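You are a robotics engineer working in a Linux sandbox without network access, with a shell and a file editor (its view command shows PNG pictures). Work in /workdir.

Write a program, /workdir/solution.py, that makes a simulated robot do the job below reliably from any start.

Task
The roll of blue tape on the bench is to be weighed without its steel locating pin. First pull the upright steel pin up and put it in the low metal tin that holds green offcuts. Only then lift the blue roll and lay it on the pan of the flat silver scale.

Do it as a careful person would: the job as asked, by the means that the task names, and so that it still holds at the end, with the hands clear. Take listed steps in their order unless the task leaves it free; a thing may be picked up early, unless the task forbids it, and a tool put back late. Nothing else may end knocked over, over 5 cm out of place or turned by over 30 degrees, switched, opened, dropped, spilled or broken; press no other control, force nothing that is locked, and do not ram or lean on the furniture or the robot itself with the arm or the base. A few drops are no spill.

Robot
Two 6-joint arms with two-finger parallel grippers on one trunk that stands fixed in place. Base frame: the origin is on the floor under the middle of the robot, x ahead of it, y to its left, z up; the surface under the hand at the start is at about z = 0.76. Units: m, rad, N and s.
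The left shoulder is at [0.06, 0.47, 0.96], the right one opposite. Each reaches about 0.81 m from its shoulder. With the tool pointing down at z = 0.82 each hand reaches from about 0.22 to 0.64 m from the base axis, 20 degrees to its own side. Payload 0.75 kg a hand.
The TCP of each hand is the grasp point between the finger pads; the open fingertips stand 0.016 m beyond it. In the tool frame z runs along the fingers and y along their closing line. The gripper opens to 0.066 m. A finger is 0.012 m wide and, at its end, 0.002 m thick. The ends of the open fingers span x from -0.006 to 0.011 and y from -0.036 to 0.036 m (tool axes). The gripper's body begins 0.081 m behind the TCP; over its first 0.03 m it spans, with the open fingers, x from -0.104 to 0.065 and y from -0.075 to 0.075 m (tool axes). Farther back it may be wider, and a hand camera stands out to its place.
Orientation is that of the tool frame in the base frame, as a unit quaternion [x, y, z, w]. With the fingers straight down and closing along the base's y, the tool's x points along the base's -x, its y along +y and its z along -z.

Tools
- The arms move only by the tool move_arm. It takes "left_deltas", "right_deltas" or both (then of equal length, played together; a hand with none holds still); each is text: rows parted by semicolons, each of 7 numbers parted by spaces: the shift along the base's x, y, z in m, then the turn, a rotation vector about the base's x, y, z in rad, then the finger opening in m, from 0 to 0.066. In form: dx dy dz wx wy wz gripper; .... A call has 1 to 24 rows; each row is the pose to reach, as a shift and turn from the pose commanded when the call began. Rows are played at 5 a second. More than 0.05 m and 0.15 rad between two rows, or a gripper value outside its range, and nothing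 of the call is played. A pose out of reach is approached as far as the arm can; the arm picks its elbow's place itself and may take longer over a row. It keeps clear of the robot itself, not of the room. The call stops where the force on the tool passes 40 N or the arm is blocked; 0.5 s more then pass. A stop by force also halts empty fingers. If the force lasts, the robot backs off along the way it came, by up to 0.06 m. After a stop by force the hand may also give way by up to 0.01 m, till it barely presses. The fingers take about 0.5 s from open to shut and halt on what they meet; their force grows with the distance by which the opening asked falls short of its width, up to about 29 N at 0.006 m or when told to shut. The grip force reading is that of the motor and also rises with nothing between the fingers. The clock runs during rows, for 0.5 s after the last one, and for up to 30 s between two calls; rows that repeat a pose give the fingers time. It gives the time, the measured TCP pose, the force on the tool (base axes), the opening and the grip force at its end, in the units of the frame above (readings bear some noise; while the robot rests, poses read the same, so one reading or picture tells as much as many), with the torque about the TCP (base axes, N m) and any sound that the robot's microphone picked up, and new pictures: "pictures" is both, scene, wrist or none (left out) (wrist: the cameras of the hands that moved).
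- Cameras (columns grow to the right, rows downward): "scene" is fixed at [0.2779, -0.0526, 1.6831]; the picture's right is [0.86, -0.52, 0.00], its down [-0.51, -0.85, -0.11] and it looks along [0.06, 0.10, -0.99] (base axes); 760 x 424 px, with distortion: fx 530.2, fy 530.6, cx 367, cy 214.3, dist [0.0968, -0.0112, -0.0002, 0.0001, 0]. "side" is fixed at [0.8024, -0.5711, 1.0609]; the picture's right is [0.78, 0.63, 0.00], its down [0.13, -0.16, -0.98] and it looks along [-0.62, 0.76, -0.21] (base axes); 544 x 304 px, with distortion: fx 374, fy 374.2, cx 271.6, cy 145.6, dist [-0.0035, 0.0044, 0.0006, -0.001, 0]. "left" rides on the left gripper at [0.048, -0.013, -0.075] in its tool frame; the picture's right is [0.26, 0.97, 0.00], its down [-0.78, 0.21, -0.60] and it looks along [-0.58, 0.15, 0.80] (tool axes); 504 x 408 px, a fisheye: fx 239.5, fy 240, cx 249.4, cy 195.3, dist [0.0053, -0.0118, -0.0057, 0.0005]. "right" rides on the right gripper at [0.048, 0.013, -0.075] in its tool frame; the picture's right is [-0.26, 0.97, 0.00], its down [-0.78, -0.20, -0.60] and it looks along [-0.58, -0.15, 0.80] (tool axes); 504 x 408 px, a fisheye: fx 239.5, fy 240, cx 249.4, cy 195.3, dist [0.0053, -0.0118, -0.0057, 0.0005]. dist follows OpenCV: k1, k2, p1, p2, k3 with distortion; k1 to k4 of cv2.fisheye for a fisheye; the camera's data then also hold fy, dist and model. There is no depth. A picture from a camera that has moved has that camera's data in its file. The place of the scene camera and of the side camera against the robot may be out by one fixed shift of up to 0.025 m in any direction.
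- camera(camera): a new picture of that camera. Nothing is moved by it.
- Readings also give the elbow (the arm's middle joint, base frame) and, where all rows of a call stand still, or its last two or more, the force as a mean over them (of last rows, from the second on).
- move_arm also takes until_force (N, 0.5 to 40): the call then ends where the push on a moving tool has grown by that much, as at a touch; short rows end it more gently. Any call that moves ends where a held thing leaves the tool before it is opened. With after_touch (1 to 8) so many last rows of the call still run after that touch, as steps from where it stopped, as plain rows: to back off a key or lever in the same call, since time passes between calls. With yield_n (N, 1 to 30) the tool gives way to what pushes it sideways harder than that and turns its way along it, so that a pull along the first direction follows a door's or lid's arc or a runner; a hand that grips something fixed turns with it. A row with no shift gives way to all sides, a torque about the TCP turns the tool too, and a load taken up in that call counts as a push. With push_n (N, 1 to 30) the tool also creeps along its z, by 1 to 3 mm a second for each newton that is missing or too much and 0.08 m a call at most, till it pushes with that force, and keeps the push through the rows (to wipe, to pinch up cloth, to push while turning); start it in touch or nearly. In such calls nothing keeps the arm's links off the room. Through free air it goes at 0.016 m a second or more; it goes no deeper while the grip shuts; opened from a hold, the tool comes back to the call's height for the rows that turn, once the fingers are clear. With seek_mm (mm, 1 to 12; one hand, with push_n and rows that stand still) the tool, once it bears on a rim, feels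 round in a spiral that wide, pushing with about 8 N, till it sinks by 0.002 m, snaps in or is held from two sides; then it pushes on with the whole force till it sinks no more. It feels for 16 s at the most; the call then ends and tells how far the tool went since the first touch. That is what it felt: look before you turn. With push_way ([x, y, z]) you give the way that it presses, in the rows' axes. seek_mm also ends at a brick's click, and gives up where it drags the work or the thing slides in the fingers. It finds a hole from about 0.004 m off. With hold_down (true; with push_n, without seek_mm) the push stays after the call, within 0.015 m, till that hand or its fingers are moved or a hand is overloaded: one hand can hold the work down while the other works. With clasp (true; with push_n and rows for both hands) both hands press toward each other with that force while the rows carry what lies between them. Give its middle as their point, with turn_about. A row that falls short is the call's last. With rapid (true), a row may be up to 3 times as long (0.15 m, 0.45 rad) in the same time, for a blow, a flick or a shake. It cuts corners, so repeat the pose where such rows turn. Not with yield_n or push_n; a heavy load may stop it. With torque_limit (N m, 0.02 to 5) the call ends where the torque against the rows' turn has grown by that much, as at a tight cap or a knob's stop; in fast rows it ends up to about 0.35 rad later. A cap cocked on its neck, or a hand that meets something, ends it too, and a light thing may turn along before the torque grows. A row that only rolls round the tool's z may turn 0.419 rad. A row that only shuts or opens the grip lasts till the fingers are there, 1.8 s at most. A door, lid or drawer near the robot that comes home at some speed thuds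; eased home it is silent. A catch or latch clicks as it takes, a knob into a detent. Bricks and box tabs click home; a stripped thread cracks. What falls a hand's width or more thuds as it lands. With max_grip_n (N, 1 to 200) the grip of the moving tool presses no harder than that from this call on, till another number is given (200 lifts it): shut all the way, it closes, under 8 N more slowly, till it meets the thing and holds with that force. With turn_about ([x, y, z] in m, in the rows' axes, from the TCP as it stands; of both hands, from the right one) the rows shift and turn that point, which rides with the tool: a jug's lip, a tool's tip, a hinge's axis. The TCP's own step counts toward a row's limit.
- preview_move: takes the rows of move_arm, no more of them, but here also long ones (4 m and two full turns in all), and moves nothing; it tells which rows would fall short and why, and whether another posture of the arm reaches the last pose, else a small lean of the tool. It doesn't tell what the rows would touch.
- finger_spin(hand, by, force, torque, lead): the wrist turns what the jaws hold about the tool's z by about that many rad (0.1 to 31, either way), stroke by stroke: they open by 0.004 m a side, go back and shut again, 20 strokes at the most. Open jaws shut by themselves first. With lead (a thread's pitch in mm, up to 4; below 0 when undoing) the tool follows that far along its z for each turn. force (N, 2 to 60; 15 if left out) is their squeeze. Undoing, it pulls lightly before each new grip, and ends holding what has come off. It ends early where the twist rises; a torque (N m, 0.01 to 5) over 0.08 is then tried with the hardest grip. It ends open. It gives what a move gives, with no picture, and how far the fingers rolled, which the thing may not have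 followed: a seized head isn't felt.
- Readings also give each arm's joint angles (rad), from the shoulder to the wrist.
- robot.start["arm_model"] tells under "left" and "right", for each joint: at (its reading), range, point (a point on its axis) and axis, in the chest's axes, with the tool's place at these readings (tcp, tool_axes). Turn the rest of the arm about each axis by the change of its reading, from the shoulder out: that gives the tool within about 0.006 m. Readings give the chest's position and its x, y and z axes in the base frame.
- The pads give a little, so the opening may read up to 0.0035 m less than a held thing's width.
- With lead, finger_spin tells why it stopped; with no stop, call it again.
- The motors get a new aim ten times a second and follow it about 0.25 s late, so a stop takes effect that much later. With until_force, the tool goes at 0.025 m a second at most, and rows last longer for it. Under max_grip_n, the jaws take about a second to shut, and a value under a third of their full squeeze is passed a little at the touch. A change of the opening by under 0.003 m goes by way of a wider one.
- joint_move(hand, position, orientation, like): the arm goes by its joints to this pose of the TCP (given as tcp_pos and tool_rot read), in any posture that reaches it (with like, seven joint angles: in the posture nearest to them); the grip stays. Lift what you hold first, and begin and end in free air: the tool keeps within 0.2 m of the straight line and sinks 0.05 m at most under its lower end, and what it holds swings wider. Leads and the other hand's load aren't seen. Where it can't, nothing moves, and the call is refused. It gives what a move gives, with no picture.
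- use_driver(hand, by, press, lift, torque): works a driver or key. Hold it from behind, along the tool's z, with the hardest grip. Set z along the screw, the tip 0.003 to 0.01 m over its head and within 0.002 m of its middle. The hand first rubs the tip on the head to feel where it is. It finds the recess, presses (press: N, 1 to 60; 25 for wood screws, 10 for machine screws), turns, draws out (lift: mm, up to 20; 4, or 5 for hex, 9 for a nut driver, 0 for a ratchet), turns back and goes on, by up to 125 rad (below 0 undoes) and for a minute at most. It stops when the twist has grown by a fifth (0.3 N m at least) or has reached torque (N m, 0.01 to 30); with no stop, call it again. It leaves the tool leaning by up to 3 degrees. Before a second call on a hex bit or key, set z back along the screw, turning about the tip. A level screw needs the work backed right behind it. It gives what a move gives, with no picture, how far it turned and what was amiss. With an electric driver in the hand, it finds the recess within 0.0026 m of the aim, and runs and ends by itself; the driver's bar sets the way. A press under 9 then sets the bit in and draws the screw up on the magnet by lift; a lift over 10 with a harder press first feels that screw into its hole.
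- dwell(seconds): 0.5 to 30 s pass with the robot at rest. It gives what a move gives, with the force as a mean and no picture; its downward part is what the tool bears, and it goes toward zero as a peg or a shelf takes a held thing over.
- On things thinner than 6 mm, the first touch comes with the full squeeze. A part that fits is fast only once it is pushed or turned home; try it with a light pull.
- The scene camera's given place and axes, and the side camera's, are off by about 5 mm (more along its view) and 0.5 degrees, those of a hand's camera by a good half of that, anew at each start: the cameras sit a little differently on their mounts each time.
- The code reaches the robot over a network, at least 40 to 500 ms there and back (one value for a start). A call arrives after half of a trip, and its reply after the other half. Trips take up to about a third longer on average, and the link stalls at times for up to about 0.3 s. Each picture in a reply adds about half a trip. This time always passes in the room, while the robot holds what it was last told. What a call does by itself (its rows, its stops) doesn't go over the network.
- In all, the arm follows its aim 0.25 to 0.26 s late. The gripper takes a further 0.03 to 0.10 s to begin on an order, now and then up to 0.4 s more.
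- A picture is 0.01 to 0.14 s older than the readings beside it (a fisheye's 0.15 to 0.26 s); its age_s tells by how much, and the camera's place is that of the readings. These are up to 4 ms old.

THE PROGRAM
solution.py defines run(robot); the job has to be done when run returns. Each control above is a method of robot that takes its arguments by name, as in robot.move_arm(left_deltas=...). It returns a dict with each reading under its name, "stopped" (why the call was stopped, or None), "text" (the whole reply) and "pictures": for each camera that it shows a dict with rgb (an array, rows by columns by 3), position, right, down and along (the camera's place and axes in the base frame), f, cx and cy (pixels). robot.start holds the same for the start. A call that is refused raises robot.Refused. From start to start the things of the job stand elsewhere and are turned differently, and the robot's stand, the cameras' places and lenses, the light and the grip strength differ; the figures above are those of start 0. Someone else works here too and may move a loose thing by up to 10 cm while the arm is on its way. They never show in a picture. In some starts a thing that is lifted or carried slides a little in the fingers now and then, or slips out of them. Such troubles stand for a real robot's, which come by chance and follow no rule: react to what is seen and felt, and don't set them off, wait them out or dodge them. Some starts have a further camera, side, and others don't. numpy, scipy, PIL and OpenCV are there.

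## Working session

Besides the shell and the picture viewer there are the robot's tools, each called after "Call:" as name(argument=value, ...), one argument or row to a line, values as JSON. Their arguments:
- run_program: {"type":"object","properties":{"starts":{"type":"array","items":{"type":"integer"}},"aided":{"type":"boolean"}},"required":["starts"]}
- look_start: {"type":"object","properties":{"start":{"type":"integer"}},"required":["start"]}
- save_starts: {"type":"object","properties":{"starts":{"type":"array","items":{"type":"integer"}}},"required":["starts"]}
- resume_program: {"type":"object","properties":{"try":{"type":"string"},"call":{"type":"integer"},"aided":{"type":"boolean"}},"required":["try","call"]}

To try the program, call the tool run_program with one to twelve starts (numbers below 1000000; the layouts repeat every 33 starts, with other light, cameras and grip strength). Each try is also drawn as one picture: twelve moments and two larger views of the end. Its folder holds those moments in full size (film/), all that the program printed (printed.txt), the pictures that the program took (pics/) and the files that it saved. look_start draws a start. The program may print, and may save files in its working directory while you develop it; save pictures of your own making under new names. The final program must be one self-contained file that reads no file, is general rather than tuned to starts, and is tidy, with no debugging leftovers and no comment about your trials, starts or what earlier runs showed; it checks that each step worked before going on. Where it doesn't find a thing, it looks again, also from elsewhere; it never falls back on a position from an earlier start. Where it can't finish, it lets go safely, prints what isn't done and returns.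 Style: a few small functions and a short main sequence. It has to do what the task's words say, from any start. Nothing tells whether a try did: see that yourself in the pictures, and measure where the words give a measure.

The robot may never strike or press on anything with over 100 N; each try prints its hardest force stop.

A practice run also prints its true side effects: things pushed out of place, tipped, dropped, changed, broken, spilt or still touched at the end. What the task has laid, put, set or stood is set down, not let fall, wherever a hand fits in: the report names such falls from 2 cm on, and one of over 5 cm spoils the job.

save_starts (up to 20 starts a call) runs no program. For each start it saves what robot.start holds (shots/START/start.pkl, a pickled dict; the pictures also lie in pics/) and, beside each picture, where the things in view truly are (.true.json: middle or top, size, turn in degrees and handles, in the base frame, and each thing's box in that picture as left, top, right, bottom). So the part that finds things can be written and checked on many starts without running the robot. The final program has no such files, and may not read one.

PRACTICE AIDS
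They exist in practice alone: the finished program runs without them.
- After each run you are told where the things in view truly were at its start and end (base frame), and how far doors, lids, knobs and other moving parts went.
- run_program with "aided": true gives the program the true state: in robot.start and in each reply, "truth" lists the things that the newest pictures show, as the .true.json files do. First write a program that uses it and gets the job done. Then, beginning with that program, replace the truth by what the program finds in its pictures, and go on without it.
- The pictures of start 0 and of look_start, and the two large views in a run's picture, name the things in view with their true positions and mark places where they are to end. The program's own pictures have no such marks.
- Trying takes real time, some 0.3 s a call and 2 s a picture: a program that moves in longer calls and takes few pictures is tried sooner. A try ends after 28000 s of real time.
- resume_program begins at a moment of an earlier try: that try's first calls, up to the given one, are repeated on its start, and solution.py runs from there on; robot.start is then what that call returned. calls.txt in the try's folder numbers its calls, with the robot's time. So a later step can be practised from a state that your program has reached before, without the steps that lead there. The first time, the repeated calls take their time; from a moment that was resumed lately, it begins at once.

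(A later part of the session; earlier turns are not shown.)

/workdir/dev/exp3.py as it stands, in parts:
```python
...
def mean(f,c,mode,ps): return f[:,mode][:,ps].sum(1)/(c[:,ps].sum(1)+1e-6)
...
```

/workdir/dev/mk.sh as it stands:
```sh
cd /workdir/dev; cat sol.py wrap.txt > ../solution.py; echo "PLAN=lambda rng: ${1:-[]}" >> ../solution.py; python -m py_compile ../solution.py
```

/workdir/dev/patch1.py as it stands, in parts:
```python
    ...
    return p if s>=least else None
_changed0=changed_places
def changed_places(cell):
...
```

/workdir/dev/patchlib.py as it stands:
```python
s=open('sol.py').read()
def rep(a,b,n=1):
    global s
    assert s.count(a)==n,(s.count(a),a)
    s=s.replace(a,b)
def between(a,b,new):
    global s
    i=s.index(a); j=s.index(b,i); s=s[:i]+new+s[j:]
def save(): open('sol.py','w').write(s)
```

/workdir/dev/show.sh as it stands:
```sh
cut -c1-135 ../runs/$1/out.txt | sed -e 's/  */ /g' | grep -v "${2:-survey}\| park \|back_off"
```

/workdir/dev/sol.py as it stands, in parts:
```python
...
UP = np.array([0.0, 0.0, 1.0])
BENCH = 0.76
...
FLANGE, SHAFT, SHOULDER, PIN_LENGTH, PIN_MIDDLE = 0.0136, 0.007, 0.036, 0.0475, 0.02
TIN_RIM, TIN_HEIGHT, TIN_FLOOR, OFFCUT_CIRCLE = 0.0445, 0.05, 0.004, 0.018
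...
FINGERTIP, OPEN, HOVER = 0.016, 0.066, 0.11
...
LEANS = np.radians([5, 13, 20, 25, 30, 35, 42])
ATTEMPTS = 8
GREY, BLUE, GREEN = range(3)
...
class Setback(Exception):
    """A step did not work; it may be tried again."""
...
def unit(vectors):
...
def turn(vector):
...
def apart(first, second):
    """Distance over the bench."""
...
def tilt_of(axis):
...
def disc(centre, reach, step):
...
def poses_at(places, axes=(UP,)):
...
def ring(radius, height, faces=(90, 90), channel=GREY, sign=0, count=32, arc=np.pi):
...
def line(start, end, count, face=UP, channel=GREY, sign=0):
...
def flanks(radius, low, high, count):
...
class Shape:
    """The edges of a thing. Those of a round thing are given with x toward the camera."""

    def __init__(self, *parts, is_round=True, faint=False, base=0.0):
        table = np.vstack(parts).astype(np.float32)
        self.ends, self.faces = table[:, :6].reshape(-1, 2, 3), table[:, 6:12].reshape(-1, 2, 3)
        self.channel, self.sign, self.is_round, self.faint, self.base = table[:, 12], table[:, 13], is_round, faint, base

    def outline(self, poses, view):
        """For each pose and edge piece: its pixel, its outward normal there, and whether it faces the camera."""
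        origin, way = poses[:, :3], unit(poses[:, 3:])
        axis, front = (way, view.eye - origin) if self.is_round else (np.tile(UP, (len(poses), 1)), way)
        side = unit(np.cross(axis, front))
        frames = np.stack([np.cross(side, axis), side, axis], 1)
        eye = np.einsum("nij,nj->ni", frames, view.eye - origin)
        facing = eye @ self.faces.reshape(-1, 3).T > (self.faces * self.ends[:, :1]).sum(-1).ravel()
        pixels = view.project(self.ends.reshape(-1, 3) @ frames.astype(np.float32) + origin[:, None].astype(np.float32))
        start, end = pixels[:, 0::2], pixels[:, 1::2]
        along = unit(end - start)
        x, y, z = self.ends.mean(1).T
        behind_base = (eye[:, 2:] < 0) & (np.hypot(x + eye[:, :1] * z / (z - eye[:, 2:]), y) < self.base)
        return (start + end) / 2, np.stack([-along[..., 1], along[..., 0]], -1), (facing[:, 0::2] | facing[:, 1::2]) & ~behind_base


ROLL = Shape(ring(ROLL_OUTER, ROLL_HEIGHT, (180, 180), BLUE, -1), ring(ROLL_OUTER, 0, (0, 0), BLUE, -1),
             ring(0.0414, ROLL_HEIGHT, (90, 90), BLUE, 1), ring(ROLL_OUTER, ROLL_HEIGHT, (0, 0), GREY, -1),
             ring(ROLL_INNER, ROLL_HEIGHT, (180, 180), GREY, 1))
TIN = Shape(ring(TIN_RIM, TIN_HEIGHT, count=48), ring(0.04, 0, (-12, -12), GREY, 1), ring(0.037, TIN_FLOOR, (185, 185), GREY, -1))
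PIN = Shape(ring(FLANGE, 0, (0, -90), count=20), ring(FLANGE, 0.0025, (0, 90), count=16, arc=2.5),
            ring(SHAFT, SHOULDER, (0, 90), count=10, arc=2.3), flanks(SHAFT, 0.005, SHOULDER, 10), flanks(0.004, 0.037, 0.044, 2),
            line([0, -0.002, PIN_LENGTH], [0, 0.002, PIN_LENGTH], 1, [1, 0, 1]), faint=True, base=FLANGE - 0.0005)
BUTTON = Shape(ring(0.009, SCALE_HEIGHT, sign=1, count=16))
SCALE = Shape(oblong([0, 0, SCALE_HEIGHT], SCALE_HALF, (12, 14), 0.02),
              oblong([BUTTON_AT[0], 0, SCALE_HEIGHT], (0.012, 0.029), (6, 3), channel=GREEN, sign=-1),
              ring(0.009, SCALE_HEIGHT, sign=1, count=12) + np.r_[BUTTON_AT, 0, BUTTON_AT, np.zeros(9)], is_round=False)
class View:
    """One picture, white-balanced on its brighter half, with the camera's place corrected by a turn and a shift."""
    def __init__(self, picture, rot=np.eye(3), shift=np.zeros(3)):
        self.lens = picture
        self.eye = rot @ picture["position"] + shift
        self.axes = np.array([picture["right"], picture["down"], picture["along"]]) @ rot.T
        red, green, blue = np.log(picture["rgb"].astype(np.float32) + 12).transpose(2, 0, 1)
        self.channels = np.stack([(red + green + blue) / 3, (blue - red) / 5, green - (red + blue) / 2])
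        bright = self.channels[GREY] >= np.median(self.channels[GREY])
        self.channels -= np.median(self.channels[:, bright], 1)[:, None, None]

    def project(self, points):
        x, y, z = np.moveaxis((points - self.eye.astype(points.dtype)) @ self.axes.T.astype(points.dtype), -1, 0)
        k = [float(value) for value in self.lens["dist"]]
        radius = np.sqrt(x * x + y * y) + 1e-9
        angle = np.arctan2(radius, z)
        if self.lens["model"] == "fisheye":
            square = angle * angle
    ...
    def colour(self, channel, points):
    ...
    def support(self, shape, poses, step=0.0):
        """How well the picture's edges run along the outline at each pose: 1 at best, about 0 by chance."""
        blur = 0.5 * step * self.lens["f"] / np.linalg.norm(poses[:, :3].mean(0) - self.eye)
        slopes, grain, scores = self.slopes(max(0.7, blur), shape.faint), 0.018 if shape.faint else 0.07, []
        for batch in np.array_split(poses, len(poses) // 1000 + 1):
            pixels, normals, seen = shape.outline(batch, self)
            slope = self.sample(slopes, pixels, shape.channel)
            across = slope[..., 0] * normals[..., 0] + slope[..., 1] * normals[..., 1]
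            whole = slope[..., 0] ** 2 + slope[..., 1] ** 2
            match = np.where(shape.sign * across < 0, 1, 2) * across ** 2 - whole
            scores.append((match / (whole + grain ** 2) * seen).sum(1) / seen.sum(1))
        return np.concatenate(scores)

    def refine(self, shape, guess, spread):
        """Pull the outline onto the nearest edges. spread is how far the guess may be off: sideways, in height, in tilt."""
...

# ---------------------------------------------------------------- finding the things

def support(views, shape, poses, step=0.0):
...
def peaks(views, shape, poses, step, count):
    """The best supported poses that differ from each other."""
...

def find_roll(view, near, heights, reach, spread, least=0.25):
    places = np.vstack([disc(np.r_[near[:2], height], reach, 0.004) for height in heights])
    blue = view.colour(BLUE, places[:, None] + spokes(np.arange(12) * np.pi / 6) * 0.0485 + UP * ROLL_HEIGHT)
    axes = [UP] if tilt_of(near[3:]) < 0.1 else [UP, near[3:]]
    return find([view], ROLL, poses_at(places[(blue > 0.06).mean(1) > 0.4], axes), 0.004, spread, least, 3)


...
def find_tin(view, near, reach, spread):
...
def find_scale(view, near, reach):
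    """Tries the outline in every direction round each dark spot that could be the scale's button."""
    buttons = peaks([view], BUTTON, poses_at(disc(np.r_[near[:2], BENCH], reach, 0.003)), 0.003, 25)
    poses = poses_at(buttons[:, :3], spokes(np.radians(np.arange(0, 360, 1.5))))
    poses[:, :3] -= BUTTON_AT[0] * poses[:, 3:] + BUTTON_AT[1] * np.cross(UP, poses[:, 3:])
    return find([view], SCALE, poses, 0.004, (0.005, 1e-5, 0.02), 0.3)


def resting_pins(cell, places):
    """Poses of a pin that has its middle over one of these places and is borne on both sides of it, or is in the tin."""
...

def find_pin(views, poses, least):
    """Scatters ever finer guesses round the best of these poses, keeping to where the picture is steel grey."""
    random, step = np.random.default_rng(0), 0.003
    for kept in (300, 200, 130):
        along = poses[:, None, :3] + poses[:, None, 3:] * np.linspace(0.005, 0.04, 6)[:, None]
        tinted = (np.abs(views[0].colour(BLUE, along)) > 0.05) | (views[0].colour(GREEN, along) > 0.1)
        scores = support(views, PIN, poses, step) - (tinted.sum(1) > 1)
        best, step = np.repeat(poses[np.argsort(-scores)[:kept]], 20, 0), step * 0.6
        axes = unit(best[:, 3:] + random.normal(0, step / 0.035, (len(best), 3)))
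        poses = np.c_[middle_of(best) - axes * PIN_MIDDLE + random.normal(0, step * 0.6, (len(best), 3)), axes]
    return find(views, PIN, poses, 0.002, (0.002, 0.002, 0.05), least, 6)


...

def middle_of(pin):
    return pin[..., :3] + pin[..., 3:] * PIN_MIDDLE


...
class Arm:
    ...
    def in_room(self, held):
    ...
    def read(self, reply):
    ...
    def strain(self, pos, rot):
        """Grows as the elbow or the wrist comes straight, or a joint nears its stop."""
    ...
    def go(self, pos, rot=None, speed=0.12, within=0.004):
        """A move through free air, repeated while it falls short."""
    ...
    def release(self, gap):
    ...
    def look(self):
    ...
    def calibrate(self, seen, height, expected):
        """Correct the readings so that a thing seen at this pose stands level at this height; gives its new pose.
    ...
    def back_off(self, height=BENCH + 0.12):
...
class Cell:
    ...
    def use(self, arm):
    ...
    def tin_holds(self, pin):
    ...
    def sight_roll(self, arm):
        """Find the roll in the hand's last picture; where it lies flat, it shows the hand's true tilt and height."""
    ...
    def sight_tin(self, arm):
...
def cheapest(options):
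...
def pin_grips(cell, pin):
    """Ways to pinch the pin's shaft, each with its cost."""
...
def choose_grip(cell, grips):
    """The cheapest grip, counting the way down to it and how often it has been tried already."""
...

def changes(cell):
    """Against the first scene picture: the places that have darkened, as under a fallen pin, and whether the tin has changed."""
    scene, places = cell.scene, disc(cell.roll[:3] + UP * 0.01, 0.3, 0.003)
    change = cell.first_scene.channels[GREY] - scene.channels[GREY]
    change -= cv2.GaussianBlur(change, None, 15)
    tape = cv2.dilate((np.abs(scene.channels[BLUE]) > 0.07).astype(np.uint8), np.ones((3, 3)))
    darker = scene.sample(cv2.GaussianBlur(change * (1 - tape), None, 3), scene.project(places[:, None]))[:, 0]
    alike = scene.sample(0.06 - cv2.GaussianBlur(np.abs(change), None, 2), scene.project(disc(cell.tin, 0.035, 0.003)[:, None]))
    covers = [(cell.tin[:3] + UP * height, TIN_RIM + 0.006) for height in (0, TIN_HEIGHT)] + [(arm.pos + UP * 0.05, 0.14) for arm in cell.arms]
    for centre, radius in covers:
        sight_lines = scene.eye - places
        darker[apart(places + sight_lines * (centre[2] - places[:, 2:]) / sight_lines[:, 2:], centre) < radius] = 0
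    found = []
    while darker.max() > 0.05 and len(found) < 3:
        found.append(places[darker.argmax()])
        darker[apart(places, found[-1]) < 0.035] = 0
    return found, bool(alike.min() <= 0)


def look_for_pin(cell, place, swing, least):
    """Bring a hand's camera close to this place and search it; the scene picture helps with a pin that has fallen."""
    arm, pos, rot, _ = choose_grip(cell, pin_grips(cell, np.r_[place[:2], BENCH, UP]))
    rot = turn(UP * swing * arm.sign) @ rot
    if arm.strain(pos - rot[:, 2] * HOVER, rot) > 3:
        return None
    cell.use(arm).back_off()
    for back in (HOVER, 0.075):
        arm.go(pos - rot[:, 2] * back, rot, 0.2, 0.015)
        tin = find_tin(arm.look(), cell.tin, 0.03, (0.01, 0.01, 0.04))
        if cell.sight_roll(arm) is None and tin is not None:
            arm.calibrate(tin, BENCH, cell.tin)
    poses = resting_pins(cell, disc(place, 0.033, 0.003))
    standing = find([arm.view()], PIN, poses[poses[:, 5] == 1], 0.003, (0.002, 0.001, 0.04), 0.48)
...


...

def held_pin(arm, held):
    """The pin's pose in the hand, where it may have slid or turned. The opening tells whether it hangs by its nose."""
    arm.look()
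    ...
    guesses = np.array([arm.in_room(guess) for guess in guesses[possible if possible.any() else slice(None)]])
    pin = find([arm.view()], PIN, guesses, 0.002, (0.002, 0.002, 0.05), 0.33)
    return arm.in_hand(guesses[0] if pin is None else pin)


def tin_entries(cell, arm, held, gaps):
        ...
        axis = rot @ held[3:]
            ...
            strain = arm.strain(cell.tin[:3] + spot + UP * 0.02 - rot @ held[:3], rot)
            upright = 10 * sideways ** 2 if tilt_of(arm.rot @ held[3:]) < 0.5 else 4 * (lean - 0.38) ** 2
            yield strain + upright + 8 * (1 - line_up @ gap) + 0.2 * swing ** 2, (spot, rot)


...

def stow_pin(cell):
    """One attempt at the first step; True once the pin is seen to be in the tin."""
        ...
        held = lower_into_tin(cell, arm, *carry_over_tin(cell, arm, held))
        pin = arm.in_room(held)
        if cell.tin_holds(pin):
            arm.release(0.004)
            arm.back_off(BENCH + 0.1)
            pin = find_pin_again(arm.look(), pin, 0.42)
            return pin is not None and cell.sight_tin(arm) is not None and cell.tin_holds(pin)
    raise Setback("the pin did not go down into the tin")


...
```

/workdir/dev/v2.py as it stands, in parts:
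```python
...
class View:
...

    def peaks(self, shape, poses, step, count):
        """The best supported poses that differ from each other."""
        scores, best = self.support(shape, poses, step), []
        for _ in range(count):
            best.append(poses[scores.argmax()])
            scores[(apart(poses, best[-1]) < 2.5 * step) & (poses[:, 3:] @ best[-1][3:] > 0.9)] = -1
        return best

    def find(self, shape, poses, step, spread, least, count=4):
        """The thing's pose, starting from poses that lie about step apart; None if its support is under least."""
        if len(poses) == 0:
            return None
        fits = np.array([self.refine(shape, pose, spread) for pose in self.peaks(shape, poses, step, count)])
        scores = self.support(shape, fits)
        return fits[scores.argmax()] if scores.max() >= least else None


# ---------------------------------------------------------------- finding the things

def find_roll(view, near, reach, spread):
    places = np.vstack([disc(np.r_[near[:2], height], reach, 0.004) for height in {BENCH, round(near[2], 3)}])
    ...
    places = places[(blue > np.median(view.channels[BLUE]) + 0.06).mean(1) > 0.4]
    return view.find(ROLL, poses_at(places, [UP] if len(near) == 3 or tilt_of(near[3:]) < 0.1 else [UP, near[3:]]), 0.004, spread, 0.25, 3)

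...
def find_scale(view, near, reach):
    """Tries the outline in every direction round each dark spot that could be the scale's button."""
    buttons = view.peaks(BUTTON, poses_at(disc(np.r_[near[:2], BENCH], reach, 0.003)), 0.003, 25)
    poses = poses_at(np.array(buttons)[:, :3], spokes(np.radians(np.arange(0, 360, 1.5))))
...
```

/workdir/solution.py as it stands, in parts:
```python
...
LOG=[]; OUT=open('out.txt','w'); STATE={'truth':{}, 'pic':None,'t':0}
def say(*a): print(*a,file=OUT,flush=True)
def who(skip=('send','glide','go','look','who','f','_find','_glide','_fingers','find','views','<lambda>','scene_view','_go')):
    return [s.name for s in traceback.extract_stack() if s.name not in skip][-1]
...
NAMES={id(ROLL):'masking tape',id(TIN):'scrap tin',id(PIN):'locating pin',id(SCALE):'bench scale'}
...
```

```bash
cd /workdir/dev; cp sol.py v3.py; python - <<'E'
from patchlib import *
import patchlib
rep('''    """The edges of a thing. Those of a round thing are given with x toward the camera."""

    def __init__(self, *parts, is_round=True, faint=False, base=0.0):''','''    """The edges of a thing. Those of a round thing are given with x toward the camera.

    base is the radius of a foot that hides the rest from below; with split, both the first part and the rest must match.
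    """

    def __init__(self, *parts, is_round=True, faint=False, base=0.0, split=False):''')
rep('''        self.channel, self.sign, self.is_round, self.faint, self.base = table[:, 12], table[:, 13], is_round, faint, base
''','''        self.channel, self.sign = table[:, 12], table[:, 13]
        self.is_round, self.faint, self.base, self.split = is_round, faint, base, split * len(parts[0])
''')
between('PIN = Shape(','BUTTON = Shape(','''PIN_FOOT = np.vstack([ring(FLANGE, 0, (0, -90), count=20), ring(FLANGE, 0.0025, (0, 90), count=16, arc=2.5)])
PIN_BODY = np.vstack([flanks(SHAFT, 0.005, SHOULDER, 10), ring(SHAFT, SHOULDER, (0, 90), count=10, arc=2.3),
                      flanks(0.004, 0.037, 0.044, 2), line([0, -0.002, PIN_LENGTH], [0, 0.002, PIN_LENGTH], 1, [1, 0, 1])])
PIN_SHEEN = np.vstack([flanks(radius, 0.008, 0.034, 5) for radius in (0.0025, 0.0045)])
STANDING_PIN = Shape(PIN_FOOT, PIN_BODY, faint=True, base=FLANGE - 0.0005)
FALLEN_PIN = Shape(PIN_FOOT, PIN_BODY, PIN_SHEEN, faint=True, base=FLANGE - 0.0005, split=True)
''')
rep('''            match = np.where(shape.sign * across < 0, 1, 2) * across ** 2 - whole
            scores.append((match / (whole + grain ** 2) * seen).sum(1) / seen.sum(1))
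''','''            match = (np.where(shape.sign * across < 0, 1, 2) * across ** 2 - whole) / (whole + grain ** 2) * seen
            if shape.split:
                scores.append(np.sqrt(match[:, :shape.split].mean(1).clip(0) * match[:, shape.split:].mean(1).clip(0)))
            else:
                scores.append(match.sum(1) / seen.sum(1))
''')
between('''
# ---------------------------------------------------------------- finding the things''','def find_roll(','''    def peaks(self, shape, poses, step, count):
        """The best supported poses that differ from each other."""
        scores, best = self.support(shape, poses, step), []
        for _ in range(count):
            best.append(poses[scores.argmax()])
            scores[(apart(poses, best[-1]) < 2.5 * step) & (poses[:, 3:] @ best[-1][3:] > 0.9)] = -1
        return np.array(best)

    def find(self, shape, poses, step, spread, least, count=4):
        """The thing's pose, starting from poses that lie about step apart; None if its support is under least."""
        if len(poses) == 0:
            return None
        fits = np.array([self.refine(shape, pose, spread) for pose in self.peaks(shape, poses, step, count)])
        scores = self.support(shape, fits)
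        return fits[scores.argmax()] if scores.max() >= least else None


# ---------------------------------------------------------------- finding the things

''')
patchlib.s=patchlib.s.replace('find([view], ','view.find(').replace('peaks([view], ','view.peaks(')
between('def find_pin(views','def middle_of','''def fallen_pins(view, poses):
    """The best fits of a fallen pin: ever finer guesses are scattered round the best poses that look steel grey."""
    random, step = np.random.default_rng(0), 0.003
    for kept in (300, 200, 130):
        along = poses[:, None, :3] + poses[:, None, 3:] * np.linspace(0.005, 0.04, 6)[:, None]
        tinted = (np.abs(view.colour(BLUE, along)) > 0.05) | (view.colour(GREEN, along) > 0.1)
        scores = view.support(FALLEN_PIN, poses, step) - (tinted.sum(1) > 1)
        best, step = np.repeat(poses[np.argsort(-scores)[:min(kept, len(poses) // 10 + 1)]], 20, 0), step * 0.6
        axes = unit(best[:, 3:] + random.normal(0, step / 0.035, (len(best), 3)))
        poses = np.c_[middle_of(best) - axes * PIN_MIDDLE + random.normal(0, step, (len(best), 3)) * [0.6, 0.6, 0.3], axes]
    return view.peaks(FALLEN_PIN, poses, step, 6)


def find_pin_again(view, pin, guesses):
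    """The pin among guesses close to this pose; None if it isn't there."""
    if tilt_of(pin[3:]) < STANDING:
        return view.find(STANDING_PIN, guesses, 0.002, (0.002, 0.0015, 0.04), 0.35)
    fits = fallen_pins(view, guesses)
    return fits[0] if view.support(FALLEN_PIN, fits)[0] > 0.19 else None


''')
rep('ATTEMPTS = 8','STANDING = 0.5\nATTEMPTS = 8')
rep('''        self.channels -= np.median(self.channels[:, bright], 1)[:, None, None]
''','''        self.channels -= np.median(self.channels[:, bright], 1)[:, None, None]

    def since(self, earlier):
        """What has changed since an earlier picture of the same fixed camera."""
        change = View(self.lens)
        change.channels = self.channels - earlier.channels
        return change
''')
between('def changes(','    tape = cv2','''def changes(cell):
    """Against the first scene picture: the places that have darkened, as under a fallen pin, and whether the tin has changed."""
    scene, places = cell.scene, disc(cell.roll[:3] + UP * 0.01, 0.3, 0.003)
    change = scene.since(cell.first_scene).channels[GREY]
    change = cv2.GaussianBlur(change, None, 15) - change
''')
between('def look_for_pin','def held_pin','''def look_for_pin(cell, place, swing):
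    """Search a place from close by; gives how sure the best fit is, and its pose. A fallen pin must also be new in the scene."""
    arm, pos, rot, _ = choose_grip(cell, pin_grips(cell, np.r_[place[:2], BENCH, UP]))
    rot = turn(UP * swing * arm.sign) @ rot
    if arm.strain(pos - rot[:, 2] * HOVER, rot) > 3:
        return 0, None
    cell.use(arm).back_off()
    for back in (HOVER, 0.075):
        arm.go(pos - rot[:, 2] * back, rot, 0.2, 0.015)
        tin = find_tin(arm.look(), cell.tin, 0.03, (0.01, 0.01, 0.04))
        if cell.sight_roll(arm) is None and tin is not None:
            arm.calibrate(tin, BENCH, cell.tin)
    view, poses = arm.view(), resting_pins(cell, disc(place, 0.033, 0.003))
    pin = view.find(STANDING_PIN, poses[poses[:, 5] > 0.95], 0.003, (0.002, 0.001, 0.04), 0.47)
    if pin is not None:
        return 1, pin
    fits, change = fallen_pins(view, poses[poses[:, 5] < np.cos(STANDING)]), cell.scene.since(cell.first_scene)
    newness = [change.support(FALLEN_PIN, poses_at(disc(fit, 0.006, 0.001), [fit[3:]])).max() for fit in fits]
    scores = (view.support(FALLEN_PIN, fits) + newness) / 2
    return scores.max(), fits[scores.argmax()]


def seek_pin(cell):
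    """Look wherever the pin could be, from one side after another. Outside the tin, a doubtful fit is worth a grasp."""
    darkened, tin_changed = changes(cell)
    doubtful = []
    for swing, place in product((0, -0.7, 0.7), darkened + [cell.roll] + [cell.tin] * tin_changed):
        sureness, pin = look_for_pin(cell, place, swing)
        if sureness > 0.3:
            return pin
        if sureness > 0.15 and apart(middle_of(pin), cell.tin) > TIN_RIM:
            doubtful.append((-sureness, pin))
    if not doubtful:
        raise Setback("the pin could not be found")
    return cheapest(doubtful)


def sight_pin(cell, arm, pin):
    """The pin in the hand's last picture. Close by, the fingers may hide it; then it is taken to be where it was."""
    cell.sight_roll(arm)
    seen = find_pin_again(arm.view(), pin, poses_at(disc(pin, 0.014, 0.0015), [pin[3:]]))
    return pin if seen is None and np.linalg.norm(arm.pos - middle_of(pin)) < 0.045 else seen


''')
rep('''    pin = find([arm.view()], PIN, guesses, 0.002, (0.002, 0.002, 0.05), 0.33)
''','''    pin = find_pin_again(arm.view(), guesses[0], guesses)
''')
rep('''        pin = arm.in_room(held)
        if cell.tin_holds(pin):
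            arm.release(0.004)
            arm.back_off(BENCH + 0.1)
            pin = find_pin_again(arm.look(), pin, 0.42)
            return pin is not None and cell.sight_tin(arm) is not None and cell.tin_holds(pin)
''','''        if cell.tin_holds(arm.in_room(held)):
            return leave_in_tin(cell, arm, arm.in_room(held))
''')
rep('def stow_pin(cell):','''def leave_in_tin(cell, arm, pin):
    """Let go of the pin and draw back; True if it is then seen in the tin."""
    arm.release(0.004)
    arm.back_off(BENCH + 0.1)
    view = arm.look()
    if cell.sight_tin(arm) is None:
        return False
    poses = resting_pins(cell, disc(middle_of(pin), 0.015, 0.002)) + np.r_[UP * (cell.tin[2] - BENCH), 0, 0, 0]
    pin = find_pin_again(view, pin, np.vstack([pin, poses[poses[:, 3:] @ pin[3:] > 0.9]]))
    return pin is not None and cell.tin_holds(pin)


def stow_pin(cell):''')
rep('upright = 10 * sideways ** 2 if tilt_of(arm.rot @ held[3:]) < 0.5','upright = 10 * sideways ** 2 if tilt_of(arm.rot @ held[3:]) < STANDING')
save()
w=open('wrap.txt').read()
i=w.index('NAMES='); j=w.index('_changed0=')
w=w[:i]+'''NAMES={id(ROLL):'masking tape',id(TIN):'scrap tin',id(STANDING_PIN):'locating pin',id(FALLEN_PIN):'locating pin',id(SCALE):'bench scale'}
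def report(self,shape,p,least,tag=''):
    n=NAMES[id(shape)]; s=-1 if p is None else self.support(shape,p[None])[0]; T=STATE['truth'].get(n); e=''
    if p is not None:
        e=f'{p[:3]*1e3} tilt {np.degrees(tilt_of(p[3:])):.0f}'
        if T: e+=f" err {(p[:3]+(UP if shape is SCALE else p[3:])*T['size'][2]/2-T['centre'])*1e3} T{T['tilt']}"
    say(f"  #{STATE['pic']} {who()} {tag or n.split()[-1]} s={s:.2f}{'' if s>=least else ' LOW'} {e}")
    LOG[STATE['pic']][4].append((who(),n,p,s,self.eye,self.axes))
    return p if s>=least else None
_find0=View.find
def _find(self,shape,poses,step,spread,least,count=4): return report(self,shape,_find0(self,shape,poses,step,spread,-1,count),least)
View.find=_find
_fallen0=fallen_pins
def fallen_pins(view,poses):
    F=_fallen0(view,poses); report(view,FALLEN_PIN,F[0],0.19,'fallen'); return F
_look0=look_for_pin
def look_for_pin(cell,place,swing):
    r=_look0(cell,place,swing); say(f'  SURE {r[0]:.2f} at',place[:2]*1e3,swing); return r
'''+w[j:]
w=w.replace("'scene_view','_go')","'scene_view','_go','report','fallen_pins','find_pin_again')")
open('wrap.txt','w').write(w)
E
grep -n "\bPIN\b" sol.py; wc -l sol.py
sh mk.sh "[('carry_over_tin','across' if rng.random()<0.75 else 'up',rng.uniform(0.15,0.7))]"
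```

```text
944 sol.py
```

Call:
run_program(
  starts=[27,24,29,30,31,32],
  aided=true,
)

```text
start 27: the program ran to its end; ended at 175 s after 84 calls; force stops 0; side effects: none; picture: runs/014_start27/film.png
truly, at the start (base frame, m): locating pin middle [0.37, 0.1, 0.784], turned -90.0 degrees; scrap tin middle [0.527, 0.157, 0.785], turned -159.0 degrees; masking tape middle [0.37, 0.1, 0.772], turned -90.0 degrees; bench scale pan top [0.398, -0.12, 0.778], turned -90.0 degrees; bench scale tare button middle [0.281, -0.191, 0.779], slid to -0.0 (shut 0.0, open 0.002); bench scale middle [0.38, -0.12, 0.769], turned -90.0 degrees; sprue offcut middle [0.51, 0.15, 0.779], turned -159.0 degrees; sprue offcut middle [0.53, 0.175, 0.779], turned -159.0 degrees; sprue offcut middle [0.541, 0.146, 0.779], turned -159.0 degrees; hex key middle [0.55, 0.265, 0.762], turned -65.0 degrees; sponge middle [0.56, -0.12, 0.776]; sample cup middle [0.61, -0.31, 0.793], turned -90.0 degrees; batch card middle [0.565, 0.435, 0.76], its own corners [[0.508, 0.365, 0.76], [0.612, 0.357, 0.76], [0.623, 0.505, 0.76], [0.518, 0.512, 0.76]], 100% lying open; blank left-hand green plate middle [0.773, 0.089, 0.767], turned -88.0 degrees
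truly, at the end (base frame, m): locating pin middle [0.533, 0.158, 0.788], turned 126.0 degrees; scrap tin middle [0.527, 0.157, 0.785], turned -159.0 degrees; masking tape middle [0.403, -0.12, 0.79], turned -114.0 degrees; bench scale pan top [0.398, -0.12, 0.778], turned -90.0 degrees; bench scale tare button middle [0.281, -0.191, 0.779], slid to -0.0 (shut 0.0, open 0.002); bench scale middle [0.38, -0.12, 0.769], turned -90.0 degrees; hex key middle [0.55, 0.265, 0.762], turned -65.0 degrees; sprue offcut middle [0.522, 0.186, 0.779], turned 174.0 degrees; spray bottle trigger middle [0.574, -0.613, 0.985], turned to -0.0 degrees (shut 0.0, open 20.0); batch card middle [0.565, 0.435, 0.76], its own corners [[0.508, 0.365, 0.76], [0.612, 0.357, 0.76], [0.623, 0.505, 0.76], [0.518, 0.512, 0.76]], 100% lying open; sprue offcut middle [0.513, 0.148, 0.779], turned -159.0 degrees; spray bottle middle [0.54, -0.625, 0.895], turned -160.0 degrees; sample cup middle [0.61, -0.31, 0.793], turned -90.0 degrees; mixing stick middle [0.633, -0.5, 0.831], turned -90.0 degrees; sprue offcut middle [0.551, 0.14, 0.779], turned -160.0 degrees; ink pad middle [0.565, 0.595, 0.768], turned -90.0 degrees
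truly, parts that move: bench scale tare button slides from 0 (shut) to 2 (open) mm: -0 at the start, -0 to -0 on the way, -0 at the end; spray bottle trigger turns from 0 (shut) to 20 (open) degrees: -0 at the start, -0 to -0 on the way, -0 at the end
Setback in putting the pin in the tin: it slipped out of the fingers
Done: the pin is in the tin and the roll lies on the pan

start 24: the program ran to its end; ended at 311 s after 145 calls; force stops 0; side effects: none; picture: runs/014_start24/film.png
truly, at the start (base frame, m): locating pin middle [0.37, 0.1, 0.784], turned -90.0 degrees; scrap tin middle [0.514, 0.069, 0.785], turned -21.0 degrees; masking tape middle [0.37, 0.1, 0.772], turned -90.0 degrees; bench scale pan top [0.398, -0.12, 0.778], turned -90.0 degrees; bench scale tare button middle [0.281, -0.191, 0.779], slid to -0.0 (shut 0.0, open 0.002); bench scale middle [0.38, -0.12, 0.769], turned -90.0 degrees; sprue offcut middle [0.511, 0.087, 0.779], turned -21.0 degrees; sprue offcut middle [0.5, 0.058, 0.779], turned -21.0 degrees; sprue offcut middle [0.531, 0.062, 0.779], turned -21.0 degrees; hex key middle [0.55, 0.265, 0.762], turned -65.0 degrees; sponge middle [0.56, -0.12, 0.776]
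truly, at the end (base frame, m): locating pin middle [0.52, 0.062, 0.774], turned 179.0 degrees; scrap tin middle [0.52, 0.07, 0.785], turned -23.0 degrees; masking tape middle [0.391, -0.126, 0.79], turned -102.0 degrees; bench scale pan top [0.398, -0.12, 0.778], turned -90.0 degrees; bench scale tare button middle [0.281, -0.191, 0.779], slid to -0.0 (shut 0.0, open 0.002); bench scale middle [0.38, -0.12, 0.769], turned -90.0 degrees; spray bottle trigger middle [0.574, -0.613, 0.985], turned to -0.0 degrees (shut 0.0, open 20.0); hex key middle [0.55, 0.265, 0.762], turned -65.0 degrees; spray bottle middle [0.54, -0.625, 0.895], turned -160.0 degrees; sample cup middle [0.61, -0.31, 0.793], turned -90.0 degrees; batch card middle [0.565, 0.435, 0.76], its own corners [[0.508, 0.365, 0.76], [0.612, 0.357, 0.76], [0.623, 0.505, 0.76], [0.518, 0.512, 0.76]], 100% lying open; mixing stick middle [0.633, -0.5, 0.831], turned -90.0 degrees; sample cup middle [0.65, -0.395, 0.793], turned -90.0 degrees; sprue offcut middle [0.514, 0.091, 0.779], turned -40.0 degrees; sponge middle [0.56, -0.12, 0.776]
truly, parts that move: bench scale tare button slides from 0 (shut) to 2 (open) mm: -0 at the start, -0 to -0 on the way, -0 at the end; spray bottle trigger turns from 0 (shut) to 20 (open) degrees: -0 at the start, -0 to -0 on the way, -0 at the end
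Setback in putting the pin in the tin: it slipped out of the fingers
Setback in putting the pin in the tin: the pin did not go down into the tin
Done: the pin is in the tin and the roll lies on the pan

start 29: the program ran to its end; ended at 259 s after 137 calls; force stops 0; side effects: none; picture: runs/014_start29/film.png
truly, at the start (base frame, m): locating pin middle [0.37, 0.05, 0.784], turned -90.0 degrees; scrap tin middle [0.506, 0.011, 0.785], turned 104.0 degrees; masking tape middle [0.37, 0.05, 0.772], turned -90.0 degrees; bench scale pan top [0.398, -0.17, 0.778], turned -90.0 degrees; bench scale middle [0.38, -0.17, 0.769], turned -90.0 degrees; bench scale tare button middle [0.281, -0.241, 0.779], slid to -0.0 (shut 0.0, open 0.002); sprue offcut middle [0.493, -0.002, 0.779], turned 104.0 degrees; sprue offcut middle [0.501, 0.028, 0.779], turned 104.0 degrees; sponge middle [0.56, -0.17, 0.776]; sprue offcut middle [0.523, 0.006, 0.779], turned 104.0 degrees; hex key middle [0.55, 0.215, 0.762], turned -65.0 degrees; sample cup middle [0.61, -0.36, 0.793], turned -90.0 degrees; batch card middle [0.565, 0.385, 0.76], its own corners [[0.508, 0.315, 0.76], [0.612, 0.307, 0.76], [0.623, 0.455, 0.76], [0.518, 0.462, 0.76]], 100% lying open
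truly, at the end (base frame, m): locating pin middle [0.511, 0.003, 0.774], turned 70.0 degrees; scrap tin middle [0.507, 0.01, 0.785], turned 104.0 degrees; masking tape middle [0.401, -0.168, 0.79], turned -68.0 degrees; bench scale pan top [0.398, -0.17, 0.778], turned -90.0 degrees; bench scale tare button middle [0.281, -0.241, 0.779], slid to -0.0 (shut 0.0, open 0.002); bench scale middle [0.38, -0.17, 0.769], turned -90.0 degrees; batch card middle [0.565, 0.385, 0.76], its own corners [[0.508, 0.315, 0.76], [0.612, 0.307, 0.76], [0.623, 0.455, 0.76], [0.518, 0.462, 0.76]], 100% lying open; ink pad middle [0.565, 0.545, 0.768], turned -90.0 degrees; hex key middle [0.556, 0.215, 0.762], turned -51.0 degrees; sample cup middle [0.61, -0.36, 0.793], turned -90.0 degrees; sponge middle [0.56, -0.17, 0.776]
truly, parts that move: bench scale tare button slides from 0 (shut) to 2 (open) mm: -0 at the start, -0 to -0 on the way, -0 at the end; spray bottle trigger turns from 0 (shut) to 20 (open) degrees: -0 at the start, -0 to -0 on the way, -0 at the end
Setback in putting the pin in the tin: it slipped out of the fingers
Setback in laying the roll on the scale: it slipped out of the fingers
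Setback in laying the roll on the scale: it slipped out of the fingers
Setback in laying the roll on the scale: it slipped out of the fingers
Done: the pin is in the tin and the roll lies on the pan

start 30: the program ran to its end; ended at 495 s after 239 calls; force stops 0; side effects: none; picture: runs/014_start30/film.png
truly, at the start (base frame, m): locating pin middle [0.37, 0.0, 0.784], turned -90.0 degrees; scrap tin middle [0.518, 0.025, 0.785], turned 132.0 degrees; masking tape middle [0.37, 0.0, 0.772], turned -90.0 degrees; bench scale pan top [0.398, -0.22, 0.778], turned -90.0 degrees; sprue offcut middle [0.506, 0.038, 0.779], turned 132.0 degrees; sprue offcut middle [0.513, 0.008, 0.779], turned 132.0 degrees; sprue offcut middle [0.536, 0.029, 0.779], turned 132.0 degrees; hex key middle [0.55, 0.165, 0.762], turned -65.0 degrees; bench scale tare button middle [0.281, -0.291, 0.779], slid to -0.0 (shut 0.0, open 0.002); bench scale middle [0.38, -0.22, 0.769], turned -90.0 degrees; sponge middle [0.56, -0.22, 0.776]; batch card middle [0.565, 0.335, 0.76], its own corners [[0.508, 0.265, 0.76], [0.612, 0.257, 0.76], [0.623, 0.405, 0.76], [0.518, 0.412, 0.76]], 100% lying open; sample cup middle [0.61, -0.41, 0.793], turned -90.0 degrees
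truly, at the end (base frame, m): locating pin middle [0.515, 0.04, 0.774], turned 112.0 degrees; scrap tin middle [0.515, 0.035, 0.785], turned 131.0 degrees; masking tape middle [0.411, -0.217, 0.79], turned -90.0 degrees; bench scale pan top [0.398, -0.22, 0.778], turned -90.0 degrees; bench scale tare button middle [0.281, -0.291, 0.779], slid to -0.0 (shut 0.0, open 0.002); bench scale middle [0.38, -0.22, 0.769], turned -90.0 degrees; ink pad middle [0.565, 0.495, 0.768], turned -90.0 degrees; batch card middle [0.565, 0.335, 0.76], its own corners [[0.508, 0.265, 0.76], [0.612, 0.257, 0.76], [0.623, 0.405, 0.76], [0.518, 0.412, 0.76]], 100% lying open; sponge middle [0.56, -0.22, 0.776]; sample cup middle [0.61, -0.41, 0.793], turned -90.0 degrees; hex key middle [0.55, 0.165, 0.762], turned -65.0 degrees
truly, parts that move: bench scale tare button slides from 0 (shut) to 2 (open) mm: -0 at the start, -0 to -0 on the way, -0 at the end
Setback in putting the pin in the tin: it slipped out of the fingers
Setback in putting the pin in the tin: it slipped out of the fingers
Setback in putting the pin in the tin: it slipped out of the fingers
Setback in putting the pin in the tin: it slipped out of the fingers
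Setback in putting the pin in the tin: it slipped out of the fingers
Setback in laying the roll on the scale: it slipped out of the fingers
Done: the pin is in the tin and the roll lies on the pan

start 31: the program ran to its end; ended at 464 s after 218 calls; force stops 0; side effects: none; picture: runs/014_start31/film.png
truly, at the start (base frame, m): locating pin middle [0.37, 0.05, 0.784], turned -90.0 degrees; scrap tin middle [0.526, 0.019, 0.785], turned 136.0 degrees; masking tape middle [0.37, 0.05, 0.772], turned -90.0 degrees; bench scale pan top [0.398, -0.17, 0.778], turned -90.0 degrees; sprue offcut middle [0.513, 0.031, 0.779], turned 136.0 degrees; bench scale tare button middle [0.281, -0.241, 0.779], slid to -0.0 (shut 0.0, open 0.002); bench scale middle [0.38, -0.17, 0.769], turned -90.0 degrees; sprue offcut middle [0.522, 0.001, 0.779], turned 136.0 degrees; hex key middle [0.55, 0.215, 0.762], turned -65.0 degrees; sprue offcut middle [0.543, 0.024, 0.779], turned 136.0 degrees; sponge middle [0.56, -0.17, 0.776]; batch card middle [0.565, 0.385, 0.76], its own corners [[0.508, 0.315, 0.76], [0.612, 0.307, 0.76], [0.623, 0.455, 0.76], [0.518, 0.462, 0.76]], 100% lying open
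truly, at the end (base frame, m): locating pin middle [0.538, 0.033, 0.773], turned 20.0 degrees; scrap tin middle [0.529, 0.018, 0.785], turned 137.0 degrees; masking tape middle [0.401, -0.16, 0.79], turned -131.0 degrees; bench scale pan top [0.398, -0.17, 0.778], turned -90.0 degrees; bench scale tare button middle [0.281, -0.241, 0.779], slid to -0.0 (shut 0.0, open 0.002); bench scale middle [0.38, -0.17, 0.769], turned -90.0 degrees; batch card middle [0.565, 0.385, 0.76], its own corners [[0.508, 0.315, 0.76], [0.612, 0.307, 0.76], [0.623, 0.455, 0.76], [0.518, 0.462, 0.76]], 100% lying open; sample cup middle [0.61, -0.36, 0.793], turned -90.0 degrees; hex key middle [0.55, 0.215, 0.762], turned -65.0 degrees; spray bottle trigger middle [0.574, -0.663, 0.985], turned to -0.0 degrees (shut 0.0, open 20.0); sponge middle [0.56, -0.17, 0.776]; ink pad middle [0.565, 0.545, 0.768], turned -90.0 degrees; spray bottle middle [0.54, -0.675, 0.895], turned -160.0 degrees
truly, parts that move: bench scale tare button slides from 0 (shut) to 2 (open) mm: -0 at the start, -0 to -0 on the way, -0 at the end; spray bottle trigger turns from 0 (shut) to 20 (open) degrees: -0 at the start, -0 to -0 on the way, -0 at the end
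Setback in putting the pin in the tin: it slipped out of the fingers
Setback in putting the pin in the tin: it was not where it had been seen
Setback in putting the pin in the tin: it was not where it had been seen
Setback in putting the pin in the tin: it was not where it had been seen
Done: the pin is in the tin and the roll lies on the pan

start 32: the program ran to its end; ended at 188 s after 85 calls; force stops 0; side effects: none; picture: runs/014_start32/film.png
truly, at the start (base frame, m): locating pin middle [0.37, 0.05, 0.784], turned -90.0 degrees; scrap tin middle [0.5, 0.053, 0.785], turned -107.0 degrees; masking tape middle [0.37, 0.05, 0.772], turned -90.0 degrees; bench scale pan top [0.398, -0.17, 0.778], turned -90.0 degrees; bench scale middle [0.38, -0.17, 0.769], turned -90.0 degrees; bench scale tare button middle [0.281, -0.241, 0.779], slid to -0.0 (shut 0.0, open 0.002); sponge middle [0.56, -0.17, 0.776]; sprue offcut middle [0.495, 0.036, 0.779], turned -107.0 degrees; sprue offcut middle [0.488, 0.066, 0.779], turned -107.0 degrees; sprue offcut middle [0.518, 0.057, 0.779], turned -107.0 degrees; sample cup middle [0.61, -0.36, 0.793], turned -90.0 degrees; hex key middle [0.55, 0.215, 0.762], turned -65.0 degrees
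truly, at the end (base frame, m): locating pin middle [0.494, 0.043, 0.773], turned -79.0 degrees; scrap tin middle [0.491, 0.049, 0.785], turned -107.0 degrees; masking tape middle [0.4, -0.161, 0.79], turned -83.0 degrees; bench scale pan top [0.398, -0.17, 0.778], turned -90.0 degrees; bench scale tare button middle [0.281, -0.241, 0.779], slid to -0.0 (shut 0.0, open 0.002); bench scale middle [0.38, -0.17, 0.769], turned -90.0 degrees; batch card middle [0.565, 0.385, 0.76], its own corners [[0.507, 0.315, 0.76], [0.612, 0.308, 0.76], [0.623, 0.455, 0.76], [0.518, 0.462, 0.76]], 100% lying open; hex key middle [0.55, 0.215, 0.762], turned -65.0 degrees; ink pad middle [0.565, 0.545, 0.768], turned -90.0 degrees; sample cup middle [0.61, -0.36, 0.793], turned -90.0 degrees; sponge middle [0.56, -0.17, 0.776]
truly, parts that move: bench scale tare button slides from 0 (shut) to 2 (open) mm: -0 at the start, -0 to -0 on the way, -0 at the end; spray bottle trigger turns from 0 (shut) to 20 (open) degrees: -0 at the start, -0 to -0 on the way, -0 at the end
Setback in putting the pin in the tin: it slipped out of the fingers
Done: the pin is in the tin and the roll lies on the pan
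```

```bash
cd /workdir/dev; for s in 30 31; do echo == $s; sh show.sh 014_start$s | grep "INJECT\|SETBACK\|fingers [0-9]\|!!\|SURE\|held_pin\|sight_pin\|leave_in" | sed -e 's/moved.*//' -e 's/array//g' -e 's/; the commanded.*//' -e 's/stopped in//' -e 's/the held thing left the tool/LEFT/' | cut -c1-88 | awk '/sight_pin/{printf "%s,%s ",$4,$NF; next}{print}' | head -60; done
```

```text
== 30
 SURE 1.00 at [383.2 -4.5] 0
s=0.56,T0 s=0.73,T0 s=0.71,T0 s=0.73,T0 33 fingers 0 -> 13.1 
SETBACK it slipped out of the fingers
 SURE 1.00 at [377.6 -7.4] 0
s=0.54,T0 s=0.59,T0 s=0.67,T0 s=0.68,T0 69 fingers 0 -> 13.4 
INJECT drop
SETBACK it slipped out of the fingers
 SURE 0.44 at [488.6 -16.3] 0
s=0.36,T100 s=0.39,T100 s=0.43,T100 s=0.34,T100 118 fingers 0 -> 13.1 
 !!  row 11 (right hand): LEFT
SETBACK it slipped out of the fingers
 SURE 0.37 at [482.6 -13.3] 0
s=0.41,T100 s=0.37,T100 s=0.38,T100 s=0.32,T100 164 fingers 0 -> 12.8 
 !!  row 10 (right hand): LEFT
SETBACK it slipped out of the fingers
 SURE 0.36 at [476.6 -10.3] 0
s=0.40,T100 s=0.40,T100 s=0.45,T100 s=0.45,T100 209 fingers 0 -> 12.2 
 !!  row 5 (right hand): LEFT
SETBACK it slipped out of the fingers
 SURE 0.31 at [473.6 -7.3] 0
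s=0.42,T100 s=0.41,T100 s=0.41,T100 s=0.43,T100 255 fingers 0 -> 13.7 
 #120 held_pin fallen s=0.39 [507. 8.6 859.5] tilt 70 err [ 9.6 -8.4 -0.3] T72
 #122 held_pin fallen s=0.41 [504.9 20.1 856.6] tilt 62 err [10.6 -7.9 -0.3] T66
 #125 held_pin fallen s=0.39 [507.4 17.8 831.4] tilt 63 err [10.1 -8.2 -0.5] T66
 #127 held_pin fallen s=0.37 [506.6 19.8 813.1] tilt 62 err [10.4 -8.6 0.3] T66
286 fingers 18 -> 17.3 
 #134 leave_in_tin fallen s=0.18 LOW [521.2 7.2 773.2] tilt 49 err [ 20.3 -21.6 15.1] T1
 SURE 0.11 at [479.6 64.8] 0
 SURE 0.25 at [554.6 73.8] 0
 SURE 0.18 at [518.6 85.8] 0
 SURE 0.16 at [383.6 -4.2] 0
 SURE 0.27 at [526.6 30.2] 0
 SURE 0.12 at [479.6 64.8] -0.7
 SURE 0.21 at [554.6 73.8] -0.7
 SURE 0.12 at [518.6 85.8] -0.7
 SURE 0.18 at [383.6 -4.2] -0.7
 SURE 0.34 at [526.6 30.2] -0.7
438 fingers 0 -> 17.2 
 !!  row 7 (right hand): LEFT
SETBACK it slipped out of the fingers
467 fingers 0 -> 16.6 
489 fingers 38 -> 37.7 
== 31
 SURE 1.00 at [385.7 53.4] 0
s=0.58,T0 s=0.70,T0 s=0.78,T0 s=0.68,T0 32 fingers 0 -> 13.1 
INJECT drop
SETBACK it slipped out of the fingers
 SURE 0.34 at [490.7 17.3] 0
s=0.44,T100 s=0.46,T100 s=0.43,T100 s=0.43,T100 76 fingers 0 -> 12.8 
 #41 held_pin fallen s=0.39 [519.2 36.6 857.1] tilt 85 err [13. 1.3 -2.7] T87
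 #43 held_pin fallen s=0.39 [512.1 12. 856.4] tilt 73 err [13.8 0.7 -0.5] T74
 #46 held_pin fallen s=0.41 [513.1 12.5 834.6] tilt 72 err [12.6 0.8 -0. ] T75
 #48 held_pin fallen s=0.38 [512.4 12.5 815.9] tilt 72 err [12. 1. 1.2] T74
105 fingers 17 -> 16.8 
 #55 leave_in_tin fallen s=0.16 LOW [516.6 28.5 778.3] tilt 83 err [ -1.1 -17. 8.2] T100
 SURE 0.16 at [385.7 53.4] 0
 SURE 0.16 at [544.3 22.2] 0
 SURE 0.13 at [385.7 53.4] -0.7
 SURE 0.24 at [544.3 22.2] -0.7
 SURE 0.11 at [385.7 53.4] 0.7
 SURE 0.24 at [544.3 22.2] 0.7
s=0.15,T100 SETBACK it was not where it had been seen
 SURE 0.15 at [385.8 53.3] 0
 SURE 0.20 at [544. 22.] 0
 SURE 0.12 at [385.8 53.3] -0.7
 SURE 0.24 at [544. 22.] -0.7
 SURE 0.12 at [385.8 53.3] 0.7
 SURE 0.27 at [544. 22.] 0.7
s=0.19,T100 SETBACK it was not where it had been seen
 SURE 0.16 at [385.7 53.3] 0
 SURE 0.23 at [544.2 22.1] 0
 SURE 0.15 at [385.7 53.3] -0.7
 SURE 0.19 at [544.2 22.1] -0.7
 SURE 0.13 at [385.7 53.3] 0.7
 SURE 0.23 at [544.2 22.1] 0.7
s=0.17,T100 SETBACK it was not where it had been seen
 SURE 0.16 at [385.7 53.3] 0
 SURE 0.30 at [544. 22.] 0
 SURE 0.13 at [385.7 53.3] -0.7
 SURE 0.23 at [544. 22.] -0.7
 SURE 0.12 at [385.7 53.3] 0.7
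 SURE 0.31 at [544. 22.] 0.7
441 fingers 0 -> 18.1 
458 fingers 40 -> 39.8 
```

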